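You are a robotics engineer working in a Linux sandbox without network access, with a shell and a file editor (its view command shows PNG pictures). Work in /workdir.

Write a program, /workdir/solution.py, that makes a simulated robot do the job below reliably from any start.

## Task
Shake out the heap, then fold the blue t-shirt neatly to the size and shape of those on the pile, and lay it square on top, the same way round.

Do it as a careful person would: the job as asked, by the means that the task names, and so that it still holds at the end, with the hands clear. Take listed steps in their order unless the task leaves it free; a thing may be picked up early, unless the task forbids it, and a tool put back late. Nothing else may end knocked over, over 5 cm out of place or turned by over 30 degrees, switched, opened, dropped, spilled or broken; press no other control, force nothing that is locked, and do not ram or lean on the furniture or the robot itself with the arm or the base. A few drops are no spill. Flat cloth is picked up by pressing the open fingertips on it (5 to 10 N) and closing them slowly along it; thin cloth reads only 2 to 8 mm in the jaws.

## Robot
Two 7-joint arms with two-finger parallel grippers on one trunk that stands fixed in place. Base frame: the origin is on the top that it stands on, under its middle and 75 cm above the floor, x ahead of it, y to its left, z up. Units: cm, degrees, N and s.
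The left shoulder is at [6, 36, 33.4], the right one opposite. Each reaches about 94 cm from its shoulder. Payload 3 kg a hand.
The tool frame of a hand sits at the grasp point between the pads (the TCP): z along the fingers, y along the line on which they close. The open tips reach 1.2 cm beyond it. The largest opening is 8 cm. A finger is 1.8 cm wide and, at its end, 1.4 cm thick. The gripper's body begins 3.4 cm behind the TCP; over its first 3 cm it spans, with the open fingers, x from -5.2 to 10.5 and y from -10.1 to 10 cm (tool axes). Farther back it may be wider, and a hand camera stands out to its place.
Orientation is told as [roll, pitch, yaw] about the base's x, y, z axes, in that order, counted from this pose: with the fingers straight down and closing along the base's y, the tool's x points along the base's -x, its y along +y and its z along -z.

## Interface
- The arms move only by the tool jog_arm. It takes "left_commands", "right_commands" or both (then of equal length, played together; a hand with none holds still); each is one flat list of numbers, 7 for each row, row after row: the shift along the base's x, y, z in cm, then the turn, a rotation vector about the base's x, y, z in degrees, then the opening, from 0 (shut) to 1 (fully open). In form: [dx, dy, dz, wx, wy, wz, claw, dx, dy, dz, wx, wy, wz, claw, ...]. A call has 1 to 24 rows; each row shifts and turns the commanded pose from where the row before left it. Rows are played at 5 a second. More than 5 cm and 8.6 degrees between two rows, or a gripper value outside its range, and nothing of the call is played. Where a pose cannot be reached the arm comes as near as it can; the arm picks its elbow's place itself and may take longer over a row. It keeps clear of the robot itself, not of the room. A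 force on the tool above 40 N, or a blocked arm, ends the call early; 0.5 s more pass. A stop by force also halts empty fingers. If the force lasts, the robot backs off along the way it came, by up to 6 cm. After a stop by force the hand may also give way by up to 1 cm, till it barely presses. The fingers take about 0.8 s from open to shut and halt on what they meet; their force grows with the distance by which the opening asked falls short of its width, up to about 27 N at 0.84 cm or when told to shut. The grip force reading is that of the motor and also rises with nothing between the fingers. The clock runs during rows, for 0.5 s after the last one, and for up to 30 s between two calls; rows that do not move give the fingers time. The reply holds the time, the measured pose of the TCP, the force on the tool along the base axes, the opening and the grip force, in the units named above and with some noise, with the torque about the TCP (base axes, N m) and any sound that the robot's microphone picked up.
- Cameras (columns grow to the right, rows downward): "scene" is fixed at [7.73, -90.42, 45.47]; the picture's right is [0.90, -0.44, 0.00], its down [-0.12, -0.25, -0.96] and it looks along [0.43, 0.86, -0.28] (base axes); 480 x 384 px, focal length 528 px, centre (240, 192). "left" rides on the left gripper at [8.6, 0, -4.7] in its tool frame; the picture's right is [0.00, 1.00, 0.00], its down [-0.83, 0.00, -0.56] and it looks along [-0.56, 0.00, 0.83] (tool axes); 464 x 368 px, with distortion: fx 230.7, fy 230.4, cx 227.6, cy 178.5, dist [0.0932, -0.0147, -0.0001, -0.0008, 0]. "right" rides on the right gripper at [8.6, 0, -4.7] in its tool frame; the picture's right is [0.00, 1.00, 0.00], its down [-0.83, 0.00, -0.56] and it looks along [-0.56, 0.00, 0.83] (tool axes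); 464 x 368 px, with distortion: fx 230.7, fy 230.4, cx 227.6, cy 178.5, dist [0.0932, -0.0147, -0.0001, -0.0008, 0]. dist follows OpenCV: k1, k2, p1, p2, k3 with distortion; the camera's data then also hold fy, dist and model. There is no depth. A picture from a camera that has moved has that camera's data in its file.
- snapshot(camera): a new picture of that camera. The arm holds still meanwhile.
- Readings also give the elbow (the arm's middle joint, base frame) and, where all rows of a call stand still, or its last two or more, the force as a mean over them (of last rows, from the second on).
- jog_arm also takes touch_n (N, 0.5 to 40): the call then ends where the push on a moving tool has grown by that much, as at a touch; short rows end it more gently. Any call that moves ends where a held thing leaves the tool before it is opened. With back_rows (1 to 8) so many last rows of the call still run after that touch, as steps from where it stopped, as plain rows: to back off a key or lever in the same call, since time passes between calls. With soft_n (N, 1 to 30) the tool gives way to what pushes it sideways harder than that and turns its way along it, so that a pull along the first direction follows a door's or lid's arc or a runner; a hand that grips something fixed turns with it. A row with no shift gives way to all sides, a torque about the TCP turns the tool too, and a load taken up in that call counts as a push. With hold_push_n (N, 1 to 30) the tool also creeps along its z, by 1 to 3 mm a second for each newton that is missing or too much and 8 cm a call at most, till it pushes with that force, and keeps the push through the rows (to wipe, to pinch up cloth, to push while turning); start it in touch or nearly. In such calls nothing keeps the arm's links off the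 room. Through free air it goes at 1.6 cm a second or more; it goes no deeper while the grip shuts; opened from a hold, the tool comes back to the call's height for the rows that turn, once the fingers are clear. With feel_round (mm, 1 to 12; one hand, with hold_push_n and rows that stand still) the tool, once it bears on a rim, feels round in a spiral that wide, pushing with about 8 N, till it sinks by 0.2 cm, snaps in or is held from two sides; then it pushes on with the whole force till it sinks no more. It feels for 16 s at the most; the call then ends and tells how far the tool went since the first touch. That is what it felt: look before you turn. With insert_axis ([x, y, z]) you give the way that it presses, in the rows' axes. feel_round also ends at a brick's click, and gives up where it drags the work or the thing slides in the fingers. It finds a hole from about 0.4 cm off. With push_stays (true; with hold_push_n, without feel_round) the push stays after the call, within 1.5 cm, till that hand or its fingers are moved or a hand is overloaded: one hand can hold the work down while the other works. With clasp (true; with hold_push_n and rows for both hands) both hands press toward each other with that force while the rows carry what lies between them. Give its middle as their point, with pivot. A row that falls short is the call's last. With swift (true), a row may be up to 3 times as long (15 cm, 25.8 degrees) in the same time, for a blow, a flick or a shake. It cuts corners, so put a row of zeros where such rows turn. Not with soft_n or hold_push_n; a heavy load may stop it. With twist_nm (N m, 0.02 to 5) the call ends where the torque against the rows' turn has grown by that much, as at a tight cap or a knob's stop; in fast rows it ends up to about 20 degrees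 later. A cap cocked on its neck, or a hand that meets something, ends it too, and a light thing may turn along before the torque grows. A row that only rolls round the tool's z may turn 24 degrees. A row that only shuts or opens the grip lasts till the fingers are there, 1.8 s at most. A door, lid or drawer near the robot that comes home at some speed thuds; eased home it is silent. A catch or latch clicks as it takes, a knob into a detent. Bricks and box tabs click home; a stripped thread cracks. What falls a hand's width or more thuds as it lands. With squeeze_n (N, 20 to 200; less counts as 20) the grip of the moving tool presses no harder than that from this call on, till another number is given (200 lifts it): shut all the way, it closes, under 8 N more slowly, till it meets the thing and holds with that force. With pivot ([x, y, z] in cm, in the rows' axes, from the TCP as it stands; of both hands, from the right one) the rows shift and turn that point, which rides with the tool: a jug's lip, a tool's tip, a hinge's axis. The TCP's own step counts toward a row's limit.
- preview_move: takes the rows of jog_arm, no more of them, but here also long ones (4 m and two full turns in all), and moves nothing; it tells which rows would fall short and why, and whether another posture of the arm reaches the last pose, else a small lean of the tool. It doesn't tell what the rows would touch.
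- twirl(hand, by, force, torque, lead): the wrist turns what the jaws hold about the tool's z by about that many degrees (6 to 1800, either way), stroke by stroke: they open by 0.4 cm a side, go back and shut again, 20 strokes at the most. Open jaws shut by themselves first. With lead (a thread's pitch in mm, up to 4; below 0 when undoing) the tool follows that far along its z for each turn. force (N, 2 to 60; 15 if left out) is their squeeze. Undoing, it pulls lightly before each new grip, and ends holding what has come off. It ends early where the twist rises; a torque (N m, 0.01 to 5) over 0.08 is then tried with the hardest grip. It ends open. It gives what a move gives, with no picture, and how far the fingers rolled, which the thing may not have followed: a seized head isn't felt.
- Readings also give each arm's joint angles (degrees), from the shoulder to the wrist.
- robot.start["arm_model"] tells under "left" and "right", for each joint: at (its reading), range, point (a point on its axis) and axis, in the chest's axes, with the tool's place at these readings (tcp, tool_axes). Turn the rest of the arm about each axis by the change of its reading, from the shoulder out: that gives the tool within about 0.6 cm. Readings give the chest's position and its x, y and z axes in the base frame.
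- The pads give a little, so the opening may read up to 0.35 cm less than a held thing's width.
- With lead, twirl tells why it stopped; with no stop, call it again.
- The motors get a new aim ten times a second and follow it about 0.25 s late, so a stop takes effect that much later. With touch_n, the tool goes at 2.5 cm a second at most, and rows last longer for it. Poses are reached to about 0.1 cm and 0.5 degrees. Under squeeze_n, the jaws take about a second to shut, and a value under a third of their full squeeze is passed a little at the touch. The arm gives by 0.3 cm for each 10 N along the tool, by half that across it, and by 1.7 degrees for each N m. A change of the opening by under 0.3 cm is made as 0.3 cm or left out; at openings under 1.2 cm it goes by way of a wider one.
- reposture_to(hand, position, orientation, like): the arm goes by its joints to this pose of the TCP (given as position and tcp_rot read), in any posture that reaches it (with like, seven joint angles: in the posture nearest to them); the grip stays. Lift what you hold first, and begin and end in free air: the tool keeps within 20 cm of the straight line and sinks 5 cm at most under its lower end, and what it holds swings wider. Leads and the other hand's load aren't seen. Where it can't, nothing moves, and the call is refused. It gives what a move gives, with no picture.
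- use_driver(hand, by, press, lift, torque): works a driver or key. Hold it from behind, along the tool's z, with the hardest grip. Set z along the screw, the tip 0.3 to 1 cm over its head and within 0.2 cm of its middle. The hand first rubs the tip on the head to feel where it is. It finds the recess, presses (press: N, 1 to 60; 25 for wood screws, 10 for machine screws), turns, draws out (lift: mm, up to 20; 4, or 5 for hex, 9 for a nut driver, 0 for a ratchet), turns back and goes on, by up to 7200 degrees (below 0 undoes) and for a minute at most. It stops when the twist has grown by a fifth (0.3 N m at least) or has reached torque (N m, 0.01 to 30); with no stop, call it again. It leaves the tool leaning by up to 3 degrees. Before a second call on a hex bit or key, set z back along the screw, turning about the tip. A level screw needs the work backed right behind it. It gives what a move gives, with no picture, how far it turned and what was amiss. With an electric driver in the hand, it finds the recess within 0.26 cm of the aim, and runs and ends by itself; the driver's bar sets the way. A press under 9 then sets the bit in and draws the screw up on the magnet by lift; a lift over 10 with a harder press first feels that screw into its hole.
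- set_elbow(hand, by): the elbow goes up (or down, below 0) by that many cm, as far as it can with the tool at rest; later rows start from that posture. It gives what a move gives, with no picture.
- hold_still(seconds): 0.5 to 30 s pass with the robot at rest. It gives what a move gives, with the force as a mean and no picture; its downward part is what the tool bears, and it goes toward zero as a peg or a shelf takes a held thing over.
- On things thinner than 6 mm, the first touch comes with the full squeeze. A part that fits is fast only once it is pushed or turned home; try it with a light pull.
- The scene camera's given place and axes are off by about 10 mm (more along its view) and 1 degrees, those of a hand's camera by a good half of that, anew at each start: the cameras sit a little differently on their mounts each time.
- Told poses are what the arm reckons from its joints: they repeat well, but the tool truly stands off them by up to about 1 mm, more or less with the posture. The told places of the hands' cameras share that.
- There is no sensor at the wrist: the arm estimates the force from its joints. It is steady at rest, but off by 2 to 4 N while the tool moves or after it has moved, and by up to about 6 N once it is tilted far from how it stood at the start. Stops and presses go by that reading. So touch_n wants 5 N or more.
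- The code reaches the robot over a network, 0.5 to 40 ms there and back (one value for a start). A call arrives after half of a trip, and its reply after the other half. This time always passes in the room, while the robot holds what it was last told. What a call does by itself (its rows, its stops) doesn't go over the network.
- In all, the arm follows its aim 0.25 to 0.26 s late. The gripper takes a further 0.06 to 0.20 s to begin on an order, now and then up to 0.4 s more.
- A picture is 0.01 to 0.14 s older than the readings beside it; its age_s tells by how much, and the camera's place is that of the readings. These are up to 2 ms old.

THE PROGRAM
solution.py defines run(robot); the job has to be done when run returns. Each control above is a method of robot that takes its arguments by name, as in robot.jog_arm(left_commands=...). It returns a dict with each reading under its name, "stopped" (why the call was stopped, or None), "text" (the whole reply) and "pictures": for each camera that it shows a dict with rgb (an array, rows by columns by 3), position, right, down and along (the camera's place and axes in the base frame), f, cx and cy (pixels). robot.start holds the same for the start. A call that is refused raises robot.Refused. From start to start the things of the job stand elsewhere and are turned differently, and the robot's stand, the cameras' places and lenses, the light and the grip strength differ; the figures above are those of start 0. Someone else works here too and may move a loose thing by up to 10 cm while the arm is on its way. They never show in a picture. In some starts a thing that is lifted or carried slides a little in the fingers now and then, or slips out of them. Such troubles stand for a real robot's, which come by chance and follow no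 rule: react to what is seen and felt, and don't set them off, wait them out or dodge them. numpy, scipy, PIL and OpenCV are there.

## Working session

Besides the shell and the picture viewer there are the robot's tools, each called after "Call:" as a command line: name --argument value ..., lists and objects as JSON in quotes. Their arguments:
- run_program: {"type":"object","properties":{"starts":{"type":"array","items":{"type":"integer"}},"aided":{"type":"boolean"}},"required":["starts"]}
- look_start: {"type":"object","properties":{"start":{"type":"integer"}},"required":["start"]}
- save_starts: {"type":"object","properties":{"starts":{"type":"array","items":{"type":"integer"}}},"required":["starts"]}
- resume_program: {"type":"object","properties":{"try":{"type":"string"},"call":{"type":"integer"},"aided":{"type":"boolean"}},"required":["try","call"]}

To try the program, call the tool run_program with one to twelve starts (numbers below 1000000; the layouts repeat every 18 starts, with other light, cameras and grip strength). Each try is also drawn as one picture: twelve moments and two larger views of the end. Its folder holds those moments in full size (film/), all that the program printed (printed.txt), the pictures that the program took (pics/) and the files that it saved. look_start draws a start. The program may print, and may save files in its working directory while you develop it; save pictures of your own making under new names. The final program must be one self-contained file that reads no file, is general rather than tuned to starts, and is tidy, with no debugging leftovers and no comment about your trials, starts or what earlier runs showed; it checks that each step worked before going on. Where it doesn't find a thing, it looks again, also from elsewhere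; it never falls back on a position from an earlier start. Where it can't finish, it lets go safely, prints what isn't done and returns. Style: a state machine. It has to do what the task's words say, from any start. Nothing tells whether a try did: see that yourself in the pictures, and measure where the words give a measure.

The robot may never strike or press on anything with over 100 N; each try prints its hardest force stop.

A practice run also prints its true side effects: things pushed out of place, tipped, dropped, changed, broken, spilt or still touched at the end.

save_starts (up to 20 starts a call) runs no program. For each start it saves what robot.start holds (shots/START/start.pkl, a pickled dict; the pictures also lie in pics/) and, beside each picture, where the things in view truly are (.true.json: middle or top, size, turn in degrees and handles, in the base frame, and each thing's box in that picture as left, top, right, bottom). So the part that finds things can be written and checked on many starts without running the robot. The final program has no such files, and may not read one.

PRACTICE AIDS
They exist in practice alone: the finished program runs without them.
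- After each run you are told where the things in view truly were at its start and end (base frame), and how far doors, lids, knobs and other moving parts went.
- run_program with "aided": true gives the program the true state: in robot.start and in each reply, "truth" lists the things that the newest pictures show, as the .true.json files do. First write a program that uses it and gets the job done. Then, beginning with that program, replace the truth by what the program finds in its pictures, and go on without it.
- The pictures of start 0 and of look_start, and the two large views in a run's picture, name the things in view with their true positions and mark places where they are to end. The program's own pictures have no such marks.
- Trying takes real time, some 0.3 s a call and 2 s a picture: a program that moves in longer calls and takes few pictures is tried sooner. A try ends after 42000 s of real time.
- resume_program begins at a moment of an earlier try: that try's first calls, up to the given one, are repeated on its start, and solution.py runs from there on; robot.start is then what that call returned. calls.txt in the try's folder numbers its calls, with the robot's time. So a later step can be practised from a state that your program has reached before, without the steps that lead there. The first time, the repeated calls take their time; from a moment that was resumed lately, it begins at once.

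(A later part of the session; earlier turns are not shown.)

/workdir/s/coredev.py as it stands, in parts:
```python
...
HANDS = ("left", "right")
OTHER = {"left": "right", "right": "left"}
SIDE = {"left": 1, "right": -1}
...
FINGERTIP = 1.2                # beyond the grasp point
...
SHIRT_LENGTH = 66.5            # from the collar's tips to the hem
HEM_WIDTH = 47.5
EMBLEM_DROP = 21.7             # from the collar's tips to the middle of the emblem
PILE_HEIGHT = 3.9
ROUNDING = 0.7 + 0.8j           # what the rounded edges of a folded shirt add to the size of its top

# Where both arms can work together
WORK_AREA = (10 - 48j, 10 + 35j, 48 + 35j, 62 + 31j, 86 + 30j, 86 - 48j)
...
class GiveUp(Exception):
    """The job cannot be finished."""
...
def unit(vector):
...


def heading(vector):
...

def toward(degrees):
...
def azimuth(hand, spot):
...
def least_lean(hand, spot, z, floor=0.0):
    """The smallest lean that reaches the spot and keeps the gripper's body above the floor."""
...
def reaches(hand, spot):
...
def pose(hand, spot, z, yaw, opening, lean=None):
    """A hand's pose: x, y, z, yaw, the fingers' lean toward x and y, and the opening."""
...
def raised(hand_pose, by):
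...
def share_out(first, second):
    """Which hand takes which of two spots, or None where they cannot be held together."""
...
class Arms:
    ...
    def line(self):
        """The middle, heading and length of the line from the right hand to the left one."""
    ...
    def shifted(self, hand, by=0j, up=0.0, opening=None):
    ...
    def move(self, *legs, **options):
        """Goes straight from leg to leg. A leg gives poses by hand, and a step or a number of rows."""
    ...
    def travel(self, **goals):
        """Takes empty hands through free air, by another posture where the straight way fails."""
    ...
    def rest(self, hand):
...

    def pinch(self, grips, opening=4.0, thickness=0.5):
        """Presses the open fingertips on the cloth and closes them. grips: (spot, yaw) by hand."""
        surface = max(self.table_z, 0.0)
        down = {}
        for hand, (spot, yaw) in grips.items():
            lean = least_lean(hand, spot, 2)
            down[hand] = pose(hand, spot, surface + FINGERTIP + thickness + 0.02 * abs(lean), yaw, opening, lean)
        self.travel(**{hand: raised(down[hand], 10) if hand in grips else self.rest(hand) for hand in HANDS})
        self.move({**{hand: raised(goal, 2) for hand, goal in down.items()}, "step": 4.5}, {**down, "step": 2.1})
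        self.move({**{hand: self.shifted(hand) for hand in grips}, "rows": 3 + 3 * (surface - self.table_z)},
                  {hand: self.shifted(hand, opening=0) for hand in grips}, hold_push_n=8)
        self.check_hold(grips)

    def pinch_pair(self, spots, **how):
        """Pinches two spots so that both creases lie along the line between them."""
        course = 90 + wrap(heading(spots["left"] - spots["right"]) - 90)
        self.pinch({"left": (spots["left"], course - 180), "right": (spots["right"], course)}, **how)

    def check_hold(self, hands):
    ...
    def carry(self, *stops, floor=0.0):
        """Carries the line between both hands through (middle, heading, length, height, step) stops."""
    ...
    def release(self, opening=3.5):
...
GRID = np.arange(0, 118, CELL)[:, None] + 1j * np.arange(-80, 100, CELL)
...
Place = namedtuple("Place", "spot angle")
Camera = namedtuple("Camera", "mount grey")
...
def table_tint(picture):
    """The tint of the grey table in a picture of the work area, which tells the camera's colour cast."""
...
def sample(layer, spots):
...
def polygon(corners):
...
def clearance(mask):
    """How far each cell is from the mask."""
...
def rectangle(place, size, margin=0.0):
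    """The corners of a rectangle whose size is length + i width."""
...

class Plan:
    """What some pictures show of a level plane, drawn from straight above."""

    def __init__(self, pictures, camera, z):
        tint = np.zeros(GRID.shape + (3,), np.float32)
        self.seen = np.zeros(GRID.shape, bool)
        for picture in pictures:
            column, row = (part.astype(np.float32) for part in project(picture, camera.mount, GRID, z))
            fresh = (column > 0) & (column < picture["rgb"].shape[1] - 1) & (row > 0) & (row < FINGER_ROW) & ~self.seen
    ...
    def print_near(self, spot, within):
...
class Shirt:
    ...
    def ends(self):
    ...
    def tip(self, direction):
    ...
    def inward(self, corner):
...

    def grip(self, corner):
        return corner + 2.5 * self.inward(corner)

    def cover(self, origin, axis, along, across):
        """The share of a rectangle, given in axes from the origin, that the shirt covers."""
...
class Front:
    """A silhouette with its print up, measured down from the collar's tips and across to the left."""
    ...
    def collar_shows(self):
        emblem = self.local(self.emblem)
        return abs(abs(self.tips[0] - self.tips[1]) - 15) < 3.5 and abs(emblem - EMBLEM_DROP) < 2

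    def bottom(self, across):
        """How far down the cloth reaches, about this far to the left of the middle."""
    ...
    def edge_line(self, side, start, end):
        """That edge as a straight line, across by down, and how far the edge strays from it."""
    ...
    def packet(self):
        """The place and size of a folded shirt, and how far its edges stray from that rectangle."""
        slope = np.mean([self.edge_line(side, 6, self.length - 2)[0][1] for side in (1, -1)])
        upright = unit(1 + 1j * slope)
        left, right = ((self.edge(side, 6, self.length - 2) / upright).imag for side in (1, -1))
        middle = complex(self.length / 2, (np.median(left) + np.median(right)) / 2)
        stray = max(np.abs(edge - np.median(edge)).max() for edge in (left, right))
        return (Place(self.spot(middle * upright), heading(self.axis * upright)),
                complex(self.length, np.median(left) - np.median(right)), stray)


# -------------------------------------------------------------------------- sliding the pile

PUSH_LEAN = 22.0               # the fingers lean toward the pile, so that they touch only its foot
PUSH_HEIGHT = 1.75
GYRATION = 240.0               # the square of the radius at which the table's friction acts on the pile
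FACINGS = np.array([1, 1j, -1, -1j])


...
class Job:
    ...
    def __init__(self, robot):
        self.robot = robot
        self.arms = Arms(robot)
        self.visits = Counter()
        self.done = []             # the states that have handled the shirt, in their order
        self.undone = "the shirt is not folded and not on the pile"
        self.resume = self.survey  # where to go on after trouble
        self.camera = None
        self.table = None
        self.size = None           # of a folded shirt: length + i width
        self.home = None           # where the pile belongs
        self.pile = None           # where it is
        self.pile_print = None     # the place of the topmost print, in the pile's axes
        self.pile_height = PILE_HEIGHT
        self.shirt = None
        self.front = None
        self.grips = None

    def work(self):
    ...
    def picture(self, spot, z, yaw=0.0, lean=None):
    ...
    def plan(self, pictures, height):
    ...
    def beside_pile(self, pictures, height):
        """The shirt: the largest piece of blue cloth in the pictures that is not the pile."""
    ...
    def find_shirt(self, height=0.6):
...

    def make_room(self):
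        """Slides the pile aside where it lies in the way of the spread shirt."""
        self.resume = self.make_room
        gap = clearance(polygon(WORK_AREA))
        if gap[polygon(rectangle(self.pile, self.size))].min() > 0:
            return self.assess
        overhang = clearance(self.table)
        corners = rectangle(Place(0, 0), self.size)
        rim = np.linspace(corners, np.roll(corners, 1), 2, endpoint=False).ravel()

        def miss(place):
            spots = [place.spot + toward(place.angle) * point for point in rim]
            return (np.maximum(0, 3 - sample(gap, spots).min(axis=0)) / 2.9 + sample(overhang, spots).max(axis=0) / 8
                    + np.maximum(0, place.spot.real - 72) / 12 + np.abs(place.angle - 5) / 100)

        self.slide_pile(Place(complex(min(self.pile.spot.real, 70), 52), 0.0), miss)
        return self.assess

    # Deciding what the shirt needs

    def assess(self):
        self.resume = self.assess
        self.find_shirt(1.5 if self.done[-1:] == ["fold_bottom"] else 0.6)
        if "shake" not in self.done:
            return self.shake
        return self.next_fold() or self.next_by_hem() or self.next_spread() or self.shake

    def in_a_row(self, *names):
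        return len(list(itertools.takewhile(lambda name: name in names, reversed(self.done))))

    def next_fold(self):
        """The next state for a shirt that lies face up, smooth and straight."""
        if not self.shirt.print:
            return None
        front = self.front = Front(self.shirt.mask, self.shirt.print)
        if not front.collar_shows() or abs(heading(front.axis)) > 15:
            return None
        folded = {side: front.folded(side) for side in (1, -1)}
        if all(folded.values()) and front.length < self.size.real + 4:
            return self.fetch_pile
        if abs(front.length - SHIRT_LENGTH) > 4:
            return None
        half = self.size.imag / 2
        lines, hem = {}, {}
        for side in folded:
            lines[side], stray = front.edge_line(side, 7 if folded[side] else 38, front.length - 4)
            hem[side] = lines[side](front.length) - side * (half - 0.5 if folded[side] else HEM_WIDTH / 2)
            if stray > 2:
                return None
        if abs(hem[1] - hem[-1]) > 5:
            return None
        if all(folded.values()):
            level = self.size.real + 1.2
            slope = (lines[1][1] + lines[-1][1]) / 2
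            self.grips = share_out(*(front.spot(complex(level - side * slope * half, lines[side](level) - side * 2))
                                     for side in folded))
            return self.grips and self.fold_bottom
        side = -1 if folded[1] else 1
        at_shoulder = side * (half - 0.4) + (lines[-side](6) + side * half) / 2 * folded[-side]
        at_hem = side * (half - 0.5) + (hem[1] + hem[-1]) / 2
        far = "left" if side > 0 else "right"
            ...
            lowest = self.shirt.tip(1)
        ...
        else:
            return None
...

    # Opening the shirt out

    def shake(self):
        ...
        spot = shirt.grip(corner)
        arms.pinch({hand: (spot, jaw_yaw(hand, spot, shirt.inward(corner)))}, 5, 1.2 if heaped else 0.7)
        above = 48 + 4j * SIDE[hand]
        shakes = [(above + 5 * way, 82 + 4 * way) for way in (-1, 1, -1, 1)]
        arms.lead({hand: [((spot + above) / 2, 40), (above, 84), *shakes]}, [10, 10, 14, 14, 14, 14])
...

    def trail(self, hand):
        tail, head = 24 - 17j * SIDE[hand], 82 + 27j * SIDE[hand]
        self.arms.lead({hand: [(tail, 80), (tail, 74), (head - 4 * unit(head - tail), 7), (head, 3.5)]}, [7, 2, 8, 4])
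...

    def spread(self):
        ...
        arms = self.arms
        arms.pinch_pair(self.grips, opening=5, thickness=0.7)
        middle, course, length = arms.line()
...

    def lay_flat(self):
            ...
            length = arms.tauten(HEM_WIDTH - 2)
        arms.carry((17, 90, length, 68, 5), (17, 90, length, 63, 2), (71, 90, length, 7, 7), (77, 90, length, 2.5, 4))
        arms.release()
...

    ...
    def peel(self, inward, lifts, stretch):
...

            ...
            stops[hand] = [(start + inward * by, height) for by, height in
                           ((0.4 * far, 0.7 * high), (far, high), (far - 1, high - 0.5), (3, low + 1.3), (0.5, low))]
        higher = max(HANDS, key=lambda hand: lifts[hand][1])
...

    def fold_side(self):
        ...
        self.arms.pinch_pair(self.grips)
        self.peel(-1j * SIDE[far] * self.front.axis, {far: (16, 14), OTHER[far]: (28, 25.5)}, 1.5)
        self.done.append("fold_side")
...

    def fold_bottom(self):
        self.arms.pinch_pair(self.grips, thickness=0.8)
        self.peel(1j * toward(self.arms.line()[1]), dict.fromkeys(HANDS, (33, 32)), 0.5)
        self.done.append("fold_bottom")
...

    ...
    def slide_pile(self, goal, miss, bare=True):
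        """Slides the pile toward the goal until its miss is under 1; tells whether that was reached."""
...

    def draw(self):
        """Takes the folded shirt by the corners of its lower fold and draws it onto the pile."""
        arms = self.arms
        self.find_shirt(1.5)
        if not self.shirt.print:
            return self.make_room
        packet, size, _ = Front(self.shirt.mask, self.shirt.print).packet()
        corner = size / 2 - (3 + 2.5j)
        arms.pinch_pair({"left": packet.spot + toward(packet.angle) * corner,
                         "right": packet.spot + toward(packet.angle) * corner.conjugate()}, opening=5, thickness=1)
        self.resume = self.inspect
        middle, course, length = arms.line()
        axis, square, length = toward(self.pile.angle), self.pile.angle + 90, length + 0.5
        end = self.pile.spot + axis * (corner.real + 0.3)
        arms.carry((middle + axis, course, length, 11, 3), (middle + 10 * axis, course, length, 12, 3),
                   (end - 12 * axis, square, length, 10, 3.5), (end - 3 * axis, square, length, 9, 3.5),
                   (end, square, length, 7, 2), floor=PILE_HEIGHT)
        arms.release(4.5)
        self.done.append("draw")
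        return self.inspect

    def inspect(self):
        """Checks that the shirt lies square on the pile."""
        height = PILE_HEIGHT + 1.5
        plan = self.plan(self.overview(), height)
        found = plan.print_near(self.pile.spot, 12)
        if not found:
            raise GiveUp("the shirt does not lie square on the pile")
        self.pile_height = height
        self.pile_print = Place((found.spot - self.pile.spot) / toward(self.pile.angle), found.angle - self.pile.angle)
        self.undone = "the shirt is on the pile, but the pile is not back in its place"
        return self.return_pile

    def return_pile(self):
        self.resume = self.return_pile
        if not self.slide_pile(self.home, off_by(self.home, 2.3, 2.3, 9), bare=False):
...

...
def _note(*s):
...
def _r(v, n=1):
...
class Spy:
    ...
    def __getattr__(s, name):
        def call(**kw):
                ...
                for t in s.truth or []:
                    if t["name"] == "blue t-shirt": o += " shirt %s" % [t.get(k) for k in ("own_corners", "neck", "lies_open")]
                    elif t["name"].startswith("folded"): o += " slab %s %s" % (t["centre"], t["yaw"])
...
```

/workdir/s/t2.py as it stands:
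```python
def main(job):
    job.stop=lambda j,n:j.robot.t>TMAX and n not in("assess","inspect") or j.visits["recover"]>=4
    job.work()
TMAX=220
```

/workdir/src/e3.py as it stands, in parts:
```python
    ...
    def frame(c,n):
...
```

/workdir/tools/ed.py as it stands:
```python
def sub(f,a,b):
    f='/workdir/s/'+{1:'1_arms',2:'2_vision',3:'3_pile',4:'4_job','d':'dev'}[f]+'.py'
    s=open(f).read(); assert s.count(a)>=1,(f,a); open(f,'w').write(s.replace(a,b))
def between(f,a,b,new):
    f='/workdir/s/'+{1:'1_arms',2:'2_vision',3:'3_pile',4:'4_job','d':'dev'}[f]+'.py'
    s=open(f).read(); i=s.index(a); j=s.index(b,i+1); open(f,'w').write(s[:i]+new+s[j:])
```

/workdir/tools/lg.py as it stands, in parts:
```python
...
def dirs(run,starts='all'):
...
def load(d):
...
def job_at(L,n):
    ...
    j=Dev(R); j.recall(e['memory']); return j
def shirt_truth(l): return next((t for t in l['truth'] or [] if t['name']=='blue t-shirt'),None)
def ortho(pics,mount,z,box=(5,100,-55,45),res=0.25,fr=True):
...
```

View /workdir/view/a.png

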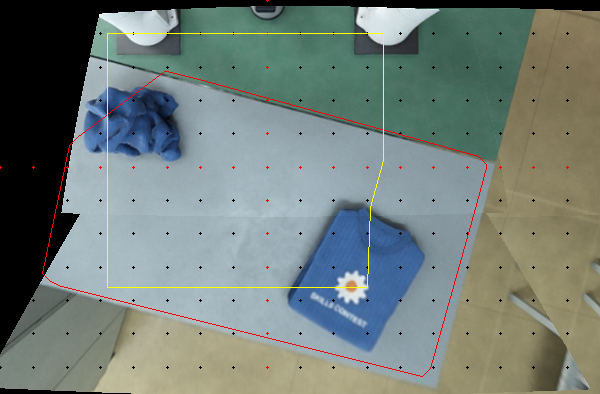

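View /workdir/runs/027_start54/film.png

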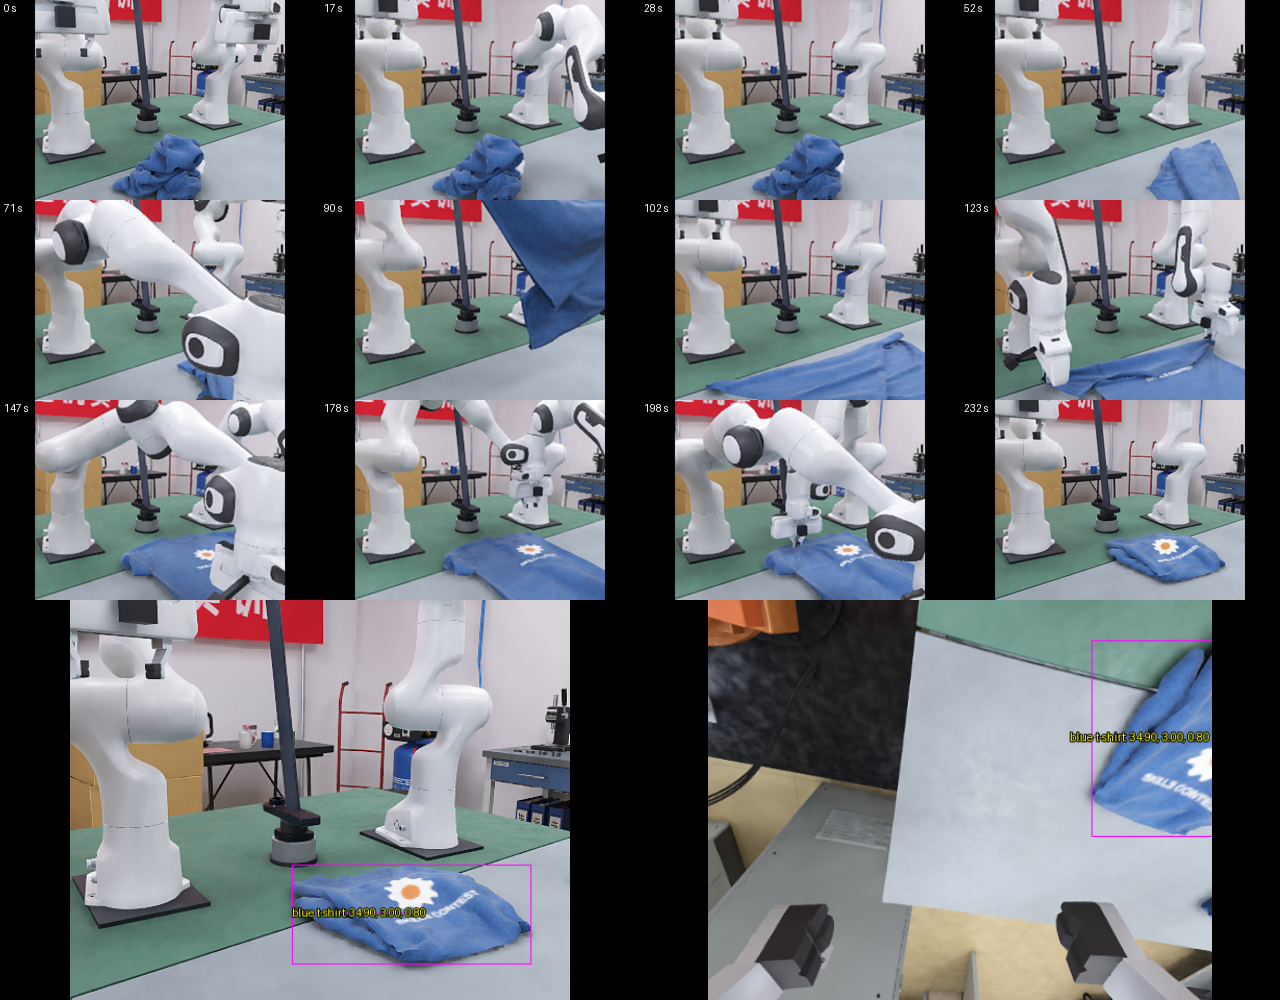

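```bash
cd /workdir && python3 - <<'E'
import sys; sys.path.insert(0,'tools')
from ed import *
between(1,"    def pinch(self","    def pinch_pair",'''    def pinch(self, grips, opening=4.0, thickness=0.8):
        """Presses the open fingertips on the cloth and closes them. grips: (spot, yaw) by hand.

        A hand that has to lean is turned so that both its fingertips still meet the table together.
        """
        down = {}
        for hand, (spot, yaw) in grips.items():
            lean, facing = least_lean(hand, spot, 2), azimuth(hand, spot)
            if abs((lean / toward(yaw)).imag) > 3.5:
                yaw = facing + math.copysign(math.degrees(math.asin(3.5 / abs(lean))), yaw - facing)
            down[hand] = pose(hand, spot, self.table_z + FINGERTIP + thickness + 0.02 * abs(lean), yaw, opening, lean)
        self.travel(**{hand: raised(down[hand], 10) if hand in grips else self.rest(hand) for hand in HANDS})
        self.move({**{hand: raised(goal, 2) for hand, goal in down.items()}, "step": 4.5}, {**down, "step": 2.1})
        self.move({**{hand: self.shifted(hand) for hand in grips}, "rows": 2 + 3 * thickness},
                  {hand: self.shifted(hand, opening=0) for hand in grips}, hold_push_n=8)
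        self.check_hold(grips)

''')
sub(1,"""            if abs((lean / toward(yaw)).imag) > 3.5:
                yaw = facing + math.copysign(math.degrees(math.asin(3.5 / abs(lean))), yaw - facing)
""","""            if abs((lean / toward(yaw)).imag) > 3.5:
                leeway = math.degrees(math.asin(3.5 / abs(lean)))
                yaw = facing + math.copysign(leeway if abs(yaw - facing) < 140 else 162, yaw - facing)
""")
between(4,"    def make_room","    # Deciding",'''    def make_room(self):
        """Slides the pile aside where it lies in the way of the spread shirt."""
        self.resume = self.make_room
        area = polygon(WORK_AREA)
        gap, overhang = clearance(area) - clearance(~area), clearance(self.table)
        corners = rectangle(Place(0, 0), self.size)
        rim = np.linspace(corners, np.roll(corners, 1), 2, endpoint=False).ravel()

        def miss(place):
            spots = [place.spot + toward(place.angle) * point for point in rim]
            return np.sqrt(np.maximum(0, 3 - sample(gap, spots).min(axis=0)) / 4
                           + (sample(overhang, spots).max(axis=0) / 10) ** 2
                           + (np.maximum(0, place.spot.real - 68) / 16) ** 2 + ((place.angle - 5) / 80) ** 2)

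        if gap[polygon(rectangle(self.pile, self.size))].min() < -1:
            self.slide_pile(Place(complex(min(self.pile.spot.real, 70), 52), 0.0), miss)
        return self.assess

''')
between(4,"    def assess","    # Opening",'''    def assess(self):
        self.resume = self.assess
        self.find_shirt(1.5 if self.done[-1:] == ["fold_bottom"] else 0.6)
        if "shake" not in self.done:
            return self.shake
        return self.next_fold() or self.next_by_hem() or self.next_spread() or self.shake

    def in_a_row(self, *names):
        return len(list(itertools.takewhile(lambda name: name in names, reversed(self.done))))

    def last_step(self):
        """The last state that handled the shirt to its end, and how many times in a row it did."""
        name, times = next(itertools.groupby(name for name in reversed(self.done) if name != "trouble"))
        return name, len(list(times))

    def next_fold(self):
        """The next state for a shirt that lies face up, smooth and straight."""
        if not self.shirt.print:
            return None
        front = self.front = Front(self.shirt.mask, self.shirt.print)
        if not front.collar_shows() or abs(heading(front.axis)) > 12 or abs(front.neck.imag) > 5:
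            return None
        folded = {side: front.folded(side) for side in (1, -1)}
        if all(folded.values()) and front.length < self.size.real + 4:
            return self.fetch_pile if front.flaw(self.size) < 0.9 + 0.1 * self.visits["fold_bottom"] else None
        if abs(front.length - SHIRT_LENGTH) > 4:
            return None
        half = self.size.imag / 2 - 0.3
        lines, hem = {}, {}
        for side in folded:
            lines[side], stray = front.edge_line(side, 7 if folded[side] else 38, front.length - 4)
            hem[side] = lines[side](front.length) - side * (half if folded[side] else HEM_WIDTH / 2)
            if stray > 2:
                return None
        if abs(hem[1] - hem[-1]) > 4 or abs(hem[1] + hem[-1]) > 7:
            return None
        if all(folded.values()):
            level = self.size.real + 0.2
            slope = (lines[1][1] + lines[-1][1]) / 2
            self.grips = share_out(*(front.spot(complex(level - side * slope * half, lines[side](level) - side * 2))
                                     for side in folded))
            return self.grips and self.fold_bottom
        side = -1 if folded[1] else 1
        at_shoulder = side * half + (lines[-side](6) + side * half) / 2 * folded[-side]
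        at_hem = side * half + (hem[-side] if folded[-side] else (hem[1] + hem[-1]) / 2)
        far = "left" if side > 0 else "right"
        self.grips = {far: front.spot(complex(front.bottom(at_hem) - 2.5, at_hem)),
                      OTHER[far]: front.spot(complex(6, at_shoulder))}
        return self.fold_side if all(reaches(*grip) for grip in self.grips.items()) else None

    def next_by_hem(self):
        """The next state for a shirt whose hem lies free."""
        hem = self.shirt.hem()
        if not hem or self.in_a_row("lay_flat", "turn_over", "trouble") >= 5:
            return None
        along = unit(hem[1] - hem[0])
        self.grips = share_out(hem[0] + along * (1.5 + 2j), hem[1] + along * (-1.5 + 2j))
        if self.shirt.cover(np.mean(hem), along, (-8, 8), (35, 57)) > 0.98 and not self.shirt.print:
            return self.grips and self.turn_over
        return self.grips and self.last_step()[0] != "lay_flat" and self.lay_flat

    def next_spread(self):
        """The next state for a shirt that has two far corners to be spread by."""
        shirt, (name, times) = self.shirt, self.last_step()
        if self.in_a_row("trouble") >= 3:
            return None
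        if name == "shake" and times >= 2 and abs(np.subtract(*shirt.ends())) > 62:
            corners = shirt.ends()
        elif name == "spread" and times < 5:
            lowest = shirt.tip(1)
            held = [shirt.tip(toward(angle)) for angle in (125, -125)]
            corners = lowest, max(held, key=lambda corner: abs(corner - lowest))
        elif name == "lay_flat" and np.ptp(shirt.spots.imag) > 50:
            sleeves = shirt.spots[np.abs(shirt.spots.real - shirt.spots.real.min() - 21) < 1]
            corners = sleeves[np.argmax(sleeves.imag)], sleeves[np.argmin(sleeves.imag)]
        else:
            return None
        self.grips = share_out(*(shirt.grip(corner, self.in_a_row("trouble")) for corner in corners))
        return self.grips and self.spread

''')
sub(2,"""    def grip(self, corner):
        return corner + 2.5 * self.inward(corner)
""","""    def grip(self, corner, misses=0):
        return corner + (2.5 + 1.5 * misses) * self.inward(corner)
""")
sub(2,"- 15) < 3.5 and abs(emblem - EMBLEM_DROP) < 2","- 14.7) < 2 and abs(emblem - EMBLEM_DROP) < 2")
sub(2,"""                complex(self.length, np.median(left) - np.median(right)), stray)
""",'''                complex(self.length, np.median(left) - np.median(right)), stray)

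    def flaw(self, wanted):
        """How far a folded shirt is from neat, square and the wanted size; 1 is the limit."""
        place, size, stray = self.packet()
        local = (GRID[self.mask] - place.spot) / toward(place.angle)
        collar = (self.neck - place.spot) / toward(place.angle)
        return max(abs(np.ptp(local.real) - wanted.real) / 2.2, abs(np.ptp(local.imag) - wanted.imag) / 2.4,
                   abs(size - wanted) / 2.4, stray / 1.5, abs(collar.imag) / 2)
''')
sub(4,"5, 1.2 if heaped else 0.7)","5, 1.6 if heaped else 1.1)")
sub(4,"opening=5, thickness=0.7)","opening=5, thickness=1.1)")
sub(4,"self.grips, thickness=0.8)","self.grips, thickness=1.1)")
sub(4,"opening=5, thickness=1)","opening=5, thickness=1.4)")
sub(4,"above = 48 + 4j * SIDE[hand]","above = 44 + 6j * SIDE[hand]")
sub(4,"(above + 5 * way, 82 + 4 * way)","(above - 5 * way, 81 + 4 * way)")
sub(4,"tail, head = 24 - 17j * SIDE[hand], 82 + 27j * SIDE[hand]","tail, head = 24 - 17j * SIDE[hand], 77 + 30j * SIDE[hand]")
sub(4,"arms.carry((17, 90, length, 68, 5), (17, 90, length, 63, 2), (71, 90, length, 7, 7), (77, 90, length, 2.5, 4))",
"""arms.carry((13, 90, length, 68, 5.5), (13.5, 90, length, 66.5, 1), (19, 90, length, 62, 4),
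                   (74, 90, length, 7, 7), (79.5, 90, length, 2.5, 4))""")
sub(4,"{far: (16, 14), OTHER[far]: (28, 25.5)}, 1.5)","{far: HEM_LIFT, OTHER[far]: SLEEVE_LIFT}, 1.5)")
sub(4,"dict.fromkeys(HANDS, (33, 32))","dict.fromkeys(HANDS, BOTTOM_LIFT)")
sub(4,"(3, low + 1.3), (0.5, low))","(2.5, low + 1.3), (0, low))")
sub(1,"# Where both arms","""# How far inward and how high a fold's line is lifted, so that what lies beyond it comes under
HEM_LIFT = (13, 12)
SLEEVE_LIFT = (23, 21)
BOTTOM_LIFT = (28, 26)

# Where both arms""")
between(4,"    def draw(self)","    def return_pile",'''    def draw(self):
        """Takes the folded shirt by the corners of its lower fold and draws it onto the pile."""
        arms = self.arms
        self.find_shirt(1.5)
        if not self.shirt.print:
            return self.make_room
        packet, size, _ = Front(self.shirt.mask, self.shirt.print).packet()
        self.shirt_print = relative(self.shirt.print, packet)
        corner = size / 2 - (3 + 2.5j)
        arms.pinch_pair({"left": packet.spot + toward(packet.angle) * corner,
                         "right": packet.spot + toward(packet.angle) * corner.conjugate()}, opening=5, thickness=1.4)
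        self.resume = self.inspect
        middle, course, length = arms.line()
        axis, square, length = toward(self.pile.angle), self.pile.angle + 90, length + 0.5
        end = self.pile.spot + axis * (corner.real + 0.3)
        arms.carry((middle + axis, course, length, 11, 3), (middle + 10 * axis, course, length, 12, 3),
                   (end - 12 * axis, square, length, 10, 3.5), (end - 3 * axis, square, length, 10, 3.5),
                   (end, square, length, np.interp(end.real, (87, 91), (7, 9.5)), 2), floor=PILE_HEIGHT)
        arms.release(4.5)
        self.done.append("draw")
        return self.inspect

    def inspect(self):
        """Checks that the shirt lies square on the pile."""
        height = PILE_HEIGHT + FOLDED_HEIGHT
        pictures = [self.picture(self.pile.spot - 12, 48, lean=-4)]
        found = self.plan(pictures, height).print_near(self.pile.spot, 12)
        if not found:
            raise GiveUp("the shirt does not lie square on the pile")
        self.pile_height = height
        self.pile_print = relative(found, self.pile)
        self.undone = "the shirt is on the pile, but the pile is not back in its place"
        return self.return_pile

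''')
sub(1,"PILE_HEIGHT = 3.9\n","PILE_HEIGHT = 3.9\nFOLDED_HEIGHT = 2.6\n")
sub(2,"class Plan:",'''def relative(place, frame):
    return Place((place.spot - frame.spot) / toward(frame.angle), place.angle - frame.angle)


class Plan:''')
sub(4,"        self.shirt = None\n        self.front","        self.shirt = None\n        self.shirt_print = None    # the place of its print, in the folded shirt's axes\n        self.front")
sub('d','("own_corners", "neck", "lies_open")','("own_corners", "neck", "lies_open", "top_z")')
import json,glob
tab={}
for s in range(18):
    for f in glob.glob(f'shots/{s}/pics/*.true.json'):
        T=json.load(open(f)); T=T if isinstance(T,list) else T.get('things',T)
        for t in T:
            if t['name']=='blue t-shirt': tab[s]=t['centre'][:2]
print(tab)
open('s/t2.py','w').write('''LAY=%r
def main(job):
    global SLEEVE_LIFT,BOTTOM_LIFT
    c=next((t["centre"] for t in job.robot.start.get("truth",[]) if t["name"]=="blue t-shirt"),[0,0])
    k=min(LAY,key=lambda k:abs(complex(*LAY[k])-complex(*c[:2])))
    a,b={0:(21,26),2:(17,22),6:(17,26),9:(21,29),10:(21,22),14:(25,26),1:(17,29),3:(21,26),8:(25,22),11:(17,22),12:(21,26),15:(25,29)}.get(k,(21,26))
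    SLEEVE_LIFT=(a+2,a); BOTTOM_LIFT=(b+2,b); _note("PARAM",k,a,b); print(k,a,b)
    fl=Front.flaw
    def flaw(s,w):
        v=fl(s,w); _note("FLAW",_r(v,2),_r(s.packet())); return v/2.2
    Front.flaw=flaw
    job.stop=lambda j,n:j.robot.t>250 and n in("shake","spread") or j.robot.t>420 or j.visits["recover"]>=5
    job.work()
'''%tab)
E
cat > /tmp/a.py <<'E'
import sys; sys.path.insert(0,'/workdir/tools')
from lg import *
for d in dirs('026')+dirs('027'):
    L=load(d)
    es=[l for l in L if l.get('enter')=='make_room']
    if not es: continue
    j=job_at(L,es[0]['n'])
    P=[l['pic'] for l in L if 'pic' in l]
    if j.camera is None:
        j.camera=Camera(getattr(j,'mount',np.zeros(6)),table_tint(P[1]))
    j.shirt=j.beside_pile(P[:2],2)
    out=[]
    def pp(p): out.append(('push',rr(p.place(1)))); j.pile=p.place(1)
    def dp(p): out.append(('drag',rr(p))); j.pile=p
    j.push_pile=pp; j.drag_pile=dp; j.find_pile=lambda:None
    st=j.pile
    j.make_room()
    print(d,rr(st),out)
    if d[:3]=='027':
      o=[]
      for i,l in enumerate(L):
        if l.get('enter')=='assess' and 'pic' in L[min(i+2,len(L)-1)]:
            j=job_at(L,l['n']); j.overview=lambda y=0:[L[i+1]['pic'],L[i+2]['pic']]
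            s=j.assess(); o.append(f"{L[i+2]['n']}:{s.__name__}"+(str(rr(j.grips,0)) if j.done[-1:]==['lay_flat'] else ''))
      print('   ',*o)
E
python3 /tmp/a.py; python3 tools/mk.py t2.py
```

```text
{0: [44.9, -18.4], 1: [49.2, -16.3], 2: [69.5, -29.2], 3: [53.1, -15.0], 4: [50.7, -16.8], 5: [49.3, -17.3], 6: [41.2, -31.9], 7: [49.0, -18.4], 8: [44.4, -24.8], 9: [36.6, -38.3], 10: [46.4, -23.6], 11: [36.4, -35.2], 12: [41.3, -27.6], 13: [50.8, -18.2], 14: [51.2, -16.8], 15: [43.8, -24.6], 16: [48.9, -17.1], 17: [51.0, -20.7]}
026_start37 [(53.7, 66.1), 6.1] []
026_start38 [(59.6, 33.4), 51.8] [('push', [(49.5, 54.4), 0.0])]
026_start39 [(52.2, 53.4), 12.7] []
026_start40 [(56.5, 53.7), 24.8] [('push', [(55.0, 57.1), 22.8])]
026_start41 [(65.0, 61.0), -2.2] []
026_start42 [(72.3, 30.8), -26.3] [('push', [(77.6, 49.5), -5.3])]
026_start44 [(68.1, 44.8), -1.8] [('push', [(68.3, 51.7), -1.8])]
026_start45 [(80.1, 26.4), -33.9] [('drag', [(67.1, 33.9), -33.9]), ('push', [(72.8, 48.6), -8.3])]
026_start47 [(76.9, 23.0), 4.7] [('drag', [(73.9, 28.2), 4.7]), ('push', [(74.1, 47.8), -5.8])]
026_start51 [(73.2, 41.3), -5.7] [('push', [(73.9, 48.2), -5.7])]
027_start54 [(56.4, 55.8), -5.0] []
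    30:shake 42:shake 54:spread 71:spread 87:lay_flat 100:spread{'left': (35.0, 28.0), 'right': (33.0, -23.0)} 113:shake 124:shake 135:shake
027_start56 [(59.7, 33.5), 51.9] [('push', [(49.5, 54.4), 0.2])]
    40:shake 52:shake 64:spread 80:spread 91:spread 103:shake 115:spread 131:spread 150:lay_flat
027_start60 [(72.2, 30.6), -26.5] [('push', [(77.6, 49.3), -5.5])]
    40:shake 52:shake 64:spread 83:spread 100:lay_flat 114:spread{'left': (34.0, 28.0), 'right': (34.0, -25.0)} 126:spread{'left': (34.0, 28.0), 'right': (34.0, -26.0)} 138:spread{'left': (35.0, 28.0), 'right': (35.0, -26.0)} 150:spread{'left': (35.0, 27.0), 'right': (35.0, -26.0)}
027_start63 [(79.8, 26.0), -29.3] [('drag', [(72.3, 39.0), -29.3]), ('push', [(75.6, 46.9), -15.6])]
    39:shake 51:shake 63:spread 74:spread 84:spread 96:spread 108:shake 120:spread 131:spread
027_start64 [(69.3, 47.8), -12.6] []
    40:shake 52:shake 64:spread 81:lay_flat 96:spread{'left': (34.0, 24.0), 'right': (34.0, -24.0)} 109:spread{'left': (35.0, 26.0), 'right': (33.0, -21.0)} 122:spread{'left': (34.0, 25.0), 'right': (34.0, -21.0)} 136:spread{'left': (36.0, 26.0), 'right': (34.0, -20.0)}
027_start68 [(63.7, 56.4), 12.5] []
    30:shake 42:shake 54:spread 65:spread 75:spread 87:spread 99:spread 110:spread
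```

Call:
run_program --starts '[72,74,78,81,82,86]' --aided true

```text
start 72: the program ran to its end; ended at 257 s after 164 calls; force stops 2, the hardest at 59 N; side effects: none; picture: runs/028_start72/film.png
truly, at the start (base frame, cm): blue t-shirt middle [44.9, -18.4, 4.3], its own corners (two of the hem, then the upper outer ends) [[35.6, -20.3, 0.4], [45.7, -16.4, 0.1], [38.4, -31.9, 1.1], [37.3, -13.3, 0.1]], the middle of its top edge [56.2, -20.3, 0.4], 12% lying open
truly, at the end (base frame, cm): blue t-shirt middle [51.6, -10.1, 0.9], its own corners (two of the hem, then the upper outer ends) [[53.7, 19.9, 0.1], [59.2, 20.2, 0.2], [78.0, -13.1, 0.7], [46.0, -33.1, 0.0]], the middle of its top edge [49.4, -34.6, 0.1], 63% lying open
0 21 26
t=256 trouble trouble shake shake spread spread lay_flat spread lay_flat spread

start 74: the program ran to its end; ended at 313 s after 179 calls; force stops 0; side effects: shirts was pushed out of place; picture: runs/028_start74/film.png
truly, at the start (base frame, cm): blue t-shirt middle [69.5, -29.2, 3.7], its own corners (two of the hem, then the upper outer ends) [[61.9, -34.7, -0.2], [69.5, -27.0, -0.5], [69.1, -44.1, 0.5], [60.5, -27.6, -0.6]], the middle of its top edge [80.6, -26.3, -0.2], 12% lying open
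truly, at the end (base frame, cm): blue t-shirt middle [51.2, 3.2, -0.1], its own corners (two of the hem, then the upper outer ends) [[78.4, -23.6, 1.3], [76.6, 19.2, 1.3], [33.7, 24.5, 1.1], [32.6, -25.7, -0.6]], the middle of its top edge [22.2, 8.0, -0.5], 83% lying open
2 17 22
t=312 shake shake spread spread lay_flat spread lay_flat turn_over lay_flat turn_over lay_flat

start 78: the program ran to its end; ended at 296 s after 192 calls; force stops 0; side effects: shirts was pushed out of place; picture: runs/028_start78/film.png
truly, at the start (base frame, cm): blue t-shirt middle [41.2, -31.9, 5.1], its own corners (two of the hem, then the upper outer ends) [[48.5, -37.5, -0.1], [46.4, -35.2, -0.2], [50.9, -29.0, 2.3], [49.7, -29.5, -0.2]], the middle of its top edge [38.5, -30.3, 8.4], 10% lying open
truly, at the end (base frame, cm): blue t-shirt middle [75.3, 2.7, 4.8], its own corners (two of the hem, then the upper outer ends) [[62.2, -6.7, 3.8], [64.6, 19.0, 1.4], [68.5, 10.6, 5.0], [70.8, -2.6, 4.2]], the middle of its top edge [59.4, 1.1, 1.0], 29% lying open; folded blue t-shirt middle [81.1, 1.3, 2.6], turned 92.0 degrees; folded blue t-shirt middle [77.8, 2.2, 0.6], turned 92.0 degrees
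6 17 26
EXCEPTION 1224, in memory
    return zlib.compress(pickle.dumps(m))
                         ~~~~~~~~~~~~^^^
_pickle.PicklingError: Can't pickle <class '<run_path>.Place'>: import of module '<run_path>' failed

t=296 shake shake spread spread lay_flat fold_side fold_side fold_bottom draw

start 81: the program ran to its end; ended at 386 s after 243 calls; force stops 0; side effects: shirts was pushed out of place; picture: runs/028_start81/film.png
truly, at the start (base frame, cm): blue t-shirt middle [36.6, -38.3, 3.9], its own corners (two of the hem, then the upper outer ends) [[45.9, -39.9, 0.0], [35.1, -39.9, -0.3], [47.6, -28.2, 0.7], [41.8, -45.9, -0.4]], the middle of its top edge [26.8, -32.4, 0.0], 12% lying open; folded blue t-shirt middle [80.0, 25.9, 2.5], turned 60.0 degrees
truly, at the end (base frame, cm): blue t-shirt middle [78.1, 2.7, 4.5], its own corners (two of the hem, then the upper outer ends) [[64.5, -3.9, 4.8], [67.5, 12.1, 4.6], [67.5, 6.3, 3.9], [69.2, 2.7, 4.8]], the middle of its top edge [59.9, 0.8, 3.6], 31% lying open; folded blue t-shirt middle [75.9, 2.1, 2.5], turned 96.0 degrees; folded blue t-shirt middle [75.9, 3.1, 0.4], turned 94.0 degrees
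9 21 29
EXCEPTION 1224, in memory
    return zlib.compress(pickle.dumps(m))
                         ~~~~~~~~~~~~^^^
_pickle.PicklingError: Can't pickle <class '<run_path>.Place'>: import of module '<run_path>' failed

t=386 shake shake trouble spread spread lay_flat trouble fold_side fold_bottom draw

start 82: the program ran to its end; ended at 402 s after 237 calls; force stops 0; side effects: shirts was pushed out of place; picture: runs/028_start82/film.png
truly, at the start (base frame, cm): blue t-shirt middle [46.4, -23.6, 5.2], its own corners (two of the hem, then the upper outer ends) [[54.8, -27.4, 0.0], [52.2, -25.6, 0.0], [55.1, -18.6, 2.4], [54.0, -19.3, -0.1]], the middle of its top edge [43.4, -22.7, 8.5], 10% lying open
truly, at the end (base frame, cm): blue t-shirt middle [81.1, 0.4, 4.9], its own corners (two of the hem, then the upper outer ends) [[70.7, -12.5, 5.8], [71.5, 14.7, 5.2], [70.7, 6.4, 4.2], [72.5, 0.5, 5.0]], the middle of its top edge [63.5, -0.3, 3.9], 31% lying open; folded blue t-shirt middle [80.2, -0.2, 2.7], turned 89.0 degrees; folded blue t-shirt middle [78.0, 0.4, 0.7], turned 89.0 degrees
10 21 22
EXCEPTION 1224, in memory
    return zlib.compress(pickle.dumps(m))
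                         ~~~~~~~~~~~~^^^
_pickle.PicklingError: Can't pickle <class '<run_path>.Place'>: import of module '<run_path>' failed

t=402 shake shake trouble spread spread trouble turn_over lay_flat turn_over lay_flat fold_side fold_side fold_bottom draw

start 86: the program ran to its end; ended at 274 s after 151 calls; force stops 0; side effects: none; picture: runs/028_start86/film.png
truly, at the start (base frame, cm): blue t-shirt middle [51.2, -16.8, 4.9], its own corners (two of the hem, then the upper outer ends) [[60.0, -19.2, -0.3], [57.2, -17.9, -0.3], [59.0, -10.4, 2.1], [58.1, -11.4, -0.4]], the middle of its top edge [48.1, -16.3, 8.3], 10% lying open
truly, at the end (base frame, cm): blue t-shirt middle [52.3, -8.0, 0.8], its own corners (two of the hem, then the upper outer ends) [[27.9, 18.6, -0.1], [50.8, -0.3, -0.3], [78.1, -26.9, 2.0], [33.3, 10.8, 1.1]], the middle of its top edge [50.8, -21.9, -0.3], 34% lying open
14 25 26
t=273 shake shake trouble spread spread lay_flat fold_side shake shake
```

```bash
cd /workdir; python3 tools/seq.py 028 72,74,86 0.45; grep -E "TROUBLE|END|FLAW|PUSH|DRAG" runs/028*/notes.txt | sed 's/runs.028_start//; s/.notes.txt//' | cut -c1-170
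```

```text
72:TROUBLE shake stopped in row 8 (right hand): the force on the tool passed its limit at 53 N (the readings are from after the stop); the commanded pose is now the me
72:TROUBLE shake stopped in row 8 (right hand): the force on the tool passed its limit at 59 N (the readings are from after the stop); the commanded pose is now the me
72:END t=256 home=[(56.4, 55.9), -5.2] pile=[(56.4, 55.9), -5.2] size=(36.5, 27.9) zt=0.00 mount=[[0.19, 0.02, -0.1, -0.27, 0.56, 0.35], [0.07, 0.03, 4.99]]
74:PUSH [(59.6, 33.4), 52.0] -> [(49.3, 54.3), 0.2] off 9.0
74:END t=312 home=[(59.6, 33.4), 52.0] pile=[(50.0, 53.8), -0.5] size=(36.4, 27.8) zt=-0.66 mount=[[-0.18, 0.16, -1.15, 0.22, 0.6, 0.09], [-0.01, -0.01, 5.2]]
78:PUSH [(72.4, 30.6), -26.5] -> [(77.8, 49.3), -5.5] off -4.5
78:FLAW 1.92 [[(34.6, -0.4), 3.6], (35.5, 29.5), 2.7]
78:DRAG [(77.2, 48.7), -2.7] -> [(74.2, 43.5), -2.7]
78:PUSH [(74.3, 43.8), -3.1] -> [(74.2, 2.1), 2.8] off -0.6
78:DRAG [(76.0, 1.9), 6.4] -> [(74.0, 2.1), 6.4]
78:END t=296 home=[(72.4, 30.6), -26.5] pile=[(74.0, 2.2), 6.3] size=(36.9, 28.2) zt=-0.25 mount=[[0.03, 0.27, 0.09, -0.26, -0.41, -0.09], [0.07, 0.02, 5.21]]
81:DRAG [(79.8, 26.0), -29.3] -> [(72.3, 39.0), -29.3]
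81:PUSH [(73.0, 38.0), -29.3] -> [(77.2, 47.6), -18.0] off -4.5
81:TROUBLE spread the right hand holds no cloth
81:TROUBLE fold_side stopped in row 17 (right hand): the arm was blocked (arm near the robot's body); the commanded pose is now the measured one
81:FLAW 1.6 [[(34.7, -0.6), 4.3], (36.7, 29.4), 1.7]
81:DRAG [(76.8, 47.2), -15.7] -> [(75.3, 44.6), -15.7]
81:PUSH [(75.3, 44.8), -15.9] -> [(74.4, 39.3), -3.9] off -9.0
81:PUSH [(75.2, 38.5), 0.1] -> [(74.8, 28.1), -5.5] off 2.2
81:PUSH [(75.5, 27.3), -1.8] -> [(74.9, 18.8), -6.4] off 2.2
81:PUSH [(75.9, 18.0), -2.4] -> [(74.9, -6.1), -2.4] off 0.0
81:PUSH [(76.1, -6.7), 1.2] -> [(75.6, 2.5), 5.2] off -1.8
81:END t=386 home=[(79.8, 26.0), -29.3] pile=[(75.7, 2.0), 7.2] size=(36.5, 27.9) zt=-0.46 mount=[[0.26, 0.11, -0.66, -0.33, 0.06, -0.08], [0.04, 0.02, 5.17]]
82:TROUBLE spread the right hand holds no cloth
82:TROUBLE turn_over the right hand holds no cloth
82:FLAW 1.33 [[(38.0, 1.0), -1.3], (36.1, 29.3), 1.4]
82:PUSH [(69.4, 47.6), -12.4] -> [(70.7, 32.0), 21.7] off -9.0
82:PUSH [(70.8, 31.6), 27.7] -> [(74.7, 21.9), 16.4] off 4.5
82:PUSH [(75.8, 21.6), 20.8] -> [(74.9, 24.5), 14.4] off 9.0
82:PUSH [(75.1, 23.9), 14.9] -> [(77.9, 0.1), -1.6] off 2.9
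82:END t=402 home=[(69.4, 47.6), -12.4] pile=[(78.7, -0.1), 1.7] size=(36.8, 28.4) zt=-0.18 mount=[[0.42, 0.66, 0.58, -0.01, 0.22, 0.02], [0.16, 0.08, 5.23]]
86:TROUBLE spread the right hand holds no cloth
86:END t=273 home=[(63.9, 56.6), 12.2] pile=[(63.9, 56.6), 12.2] size=(37.0, 28.5) zt=-0.42 mount=[[-0.08, 0.18, -0.32, 0.26, 0.74, -0.51], [0.13, 0.07, 5.01]]
```

View /workdir/view/a.png

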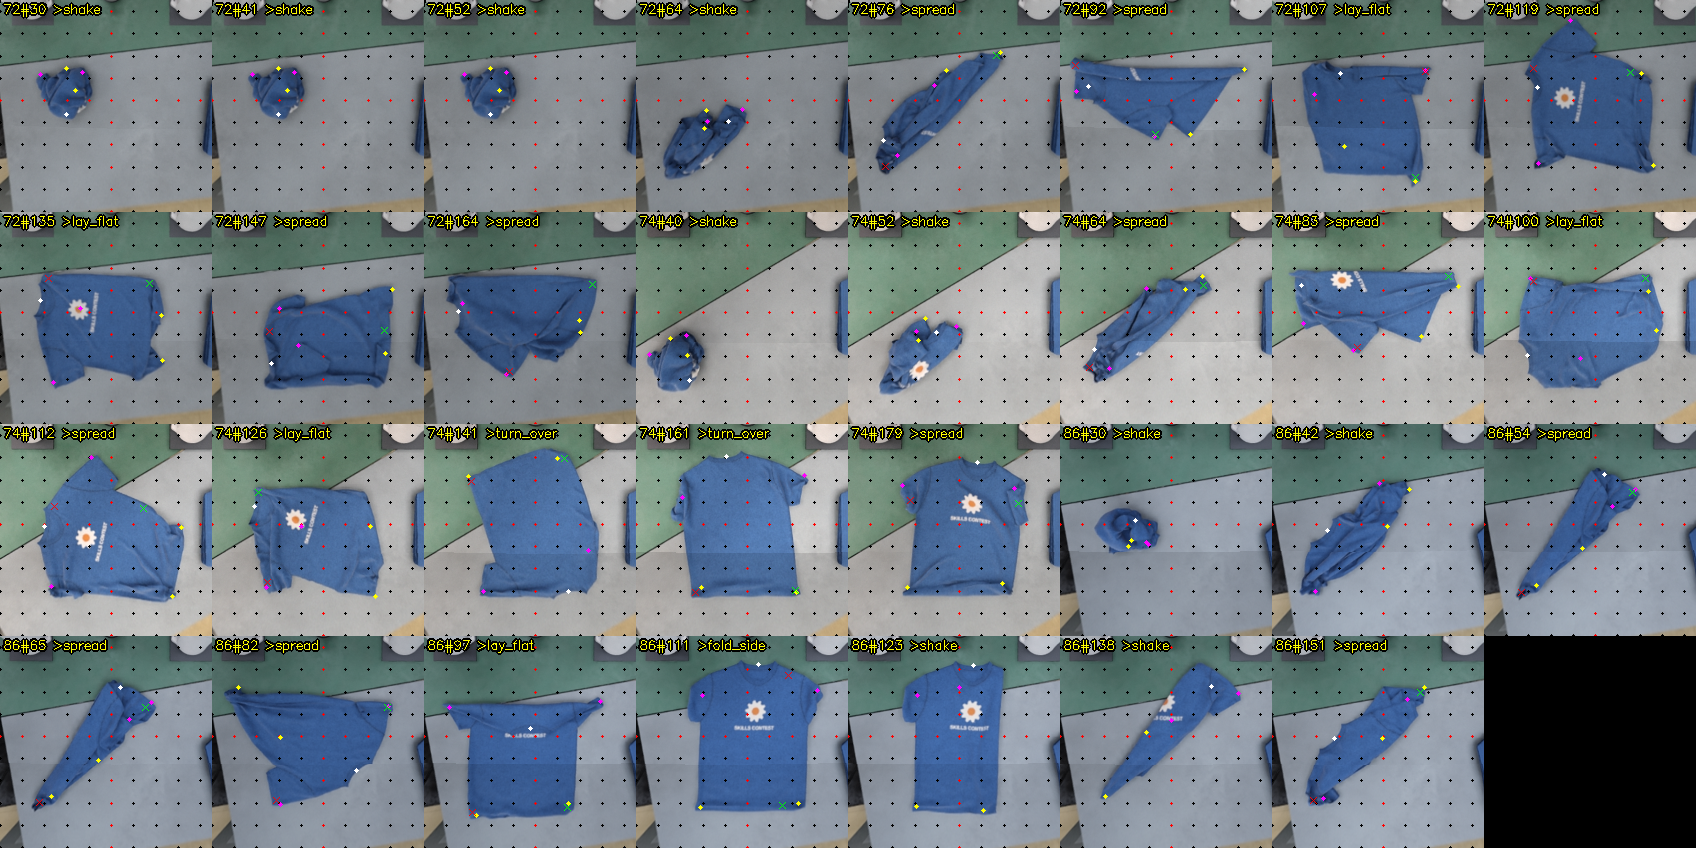

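```bash
cd /workdir && python3 tools/seq.py 028 78,81,82 0.45
```

```text
(no output)
```

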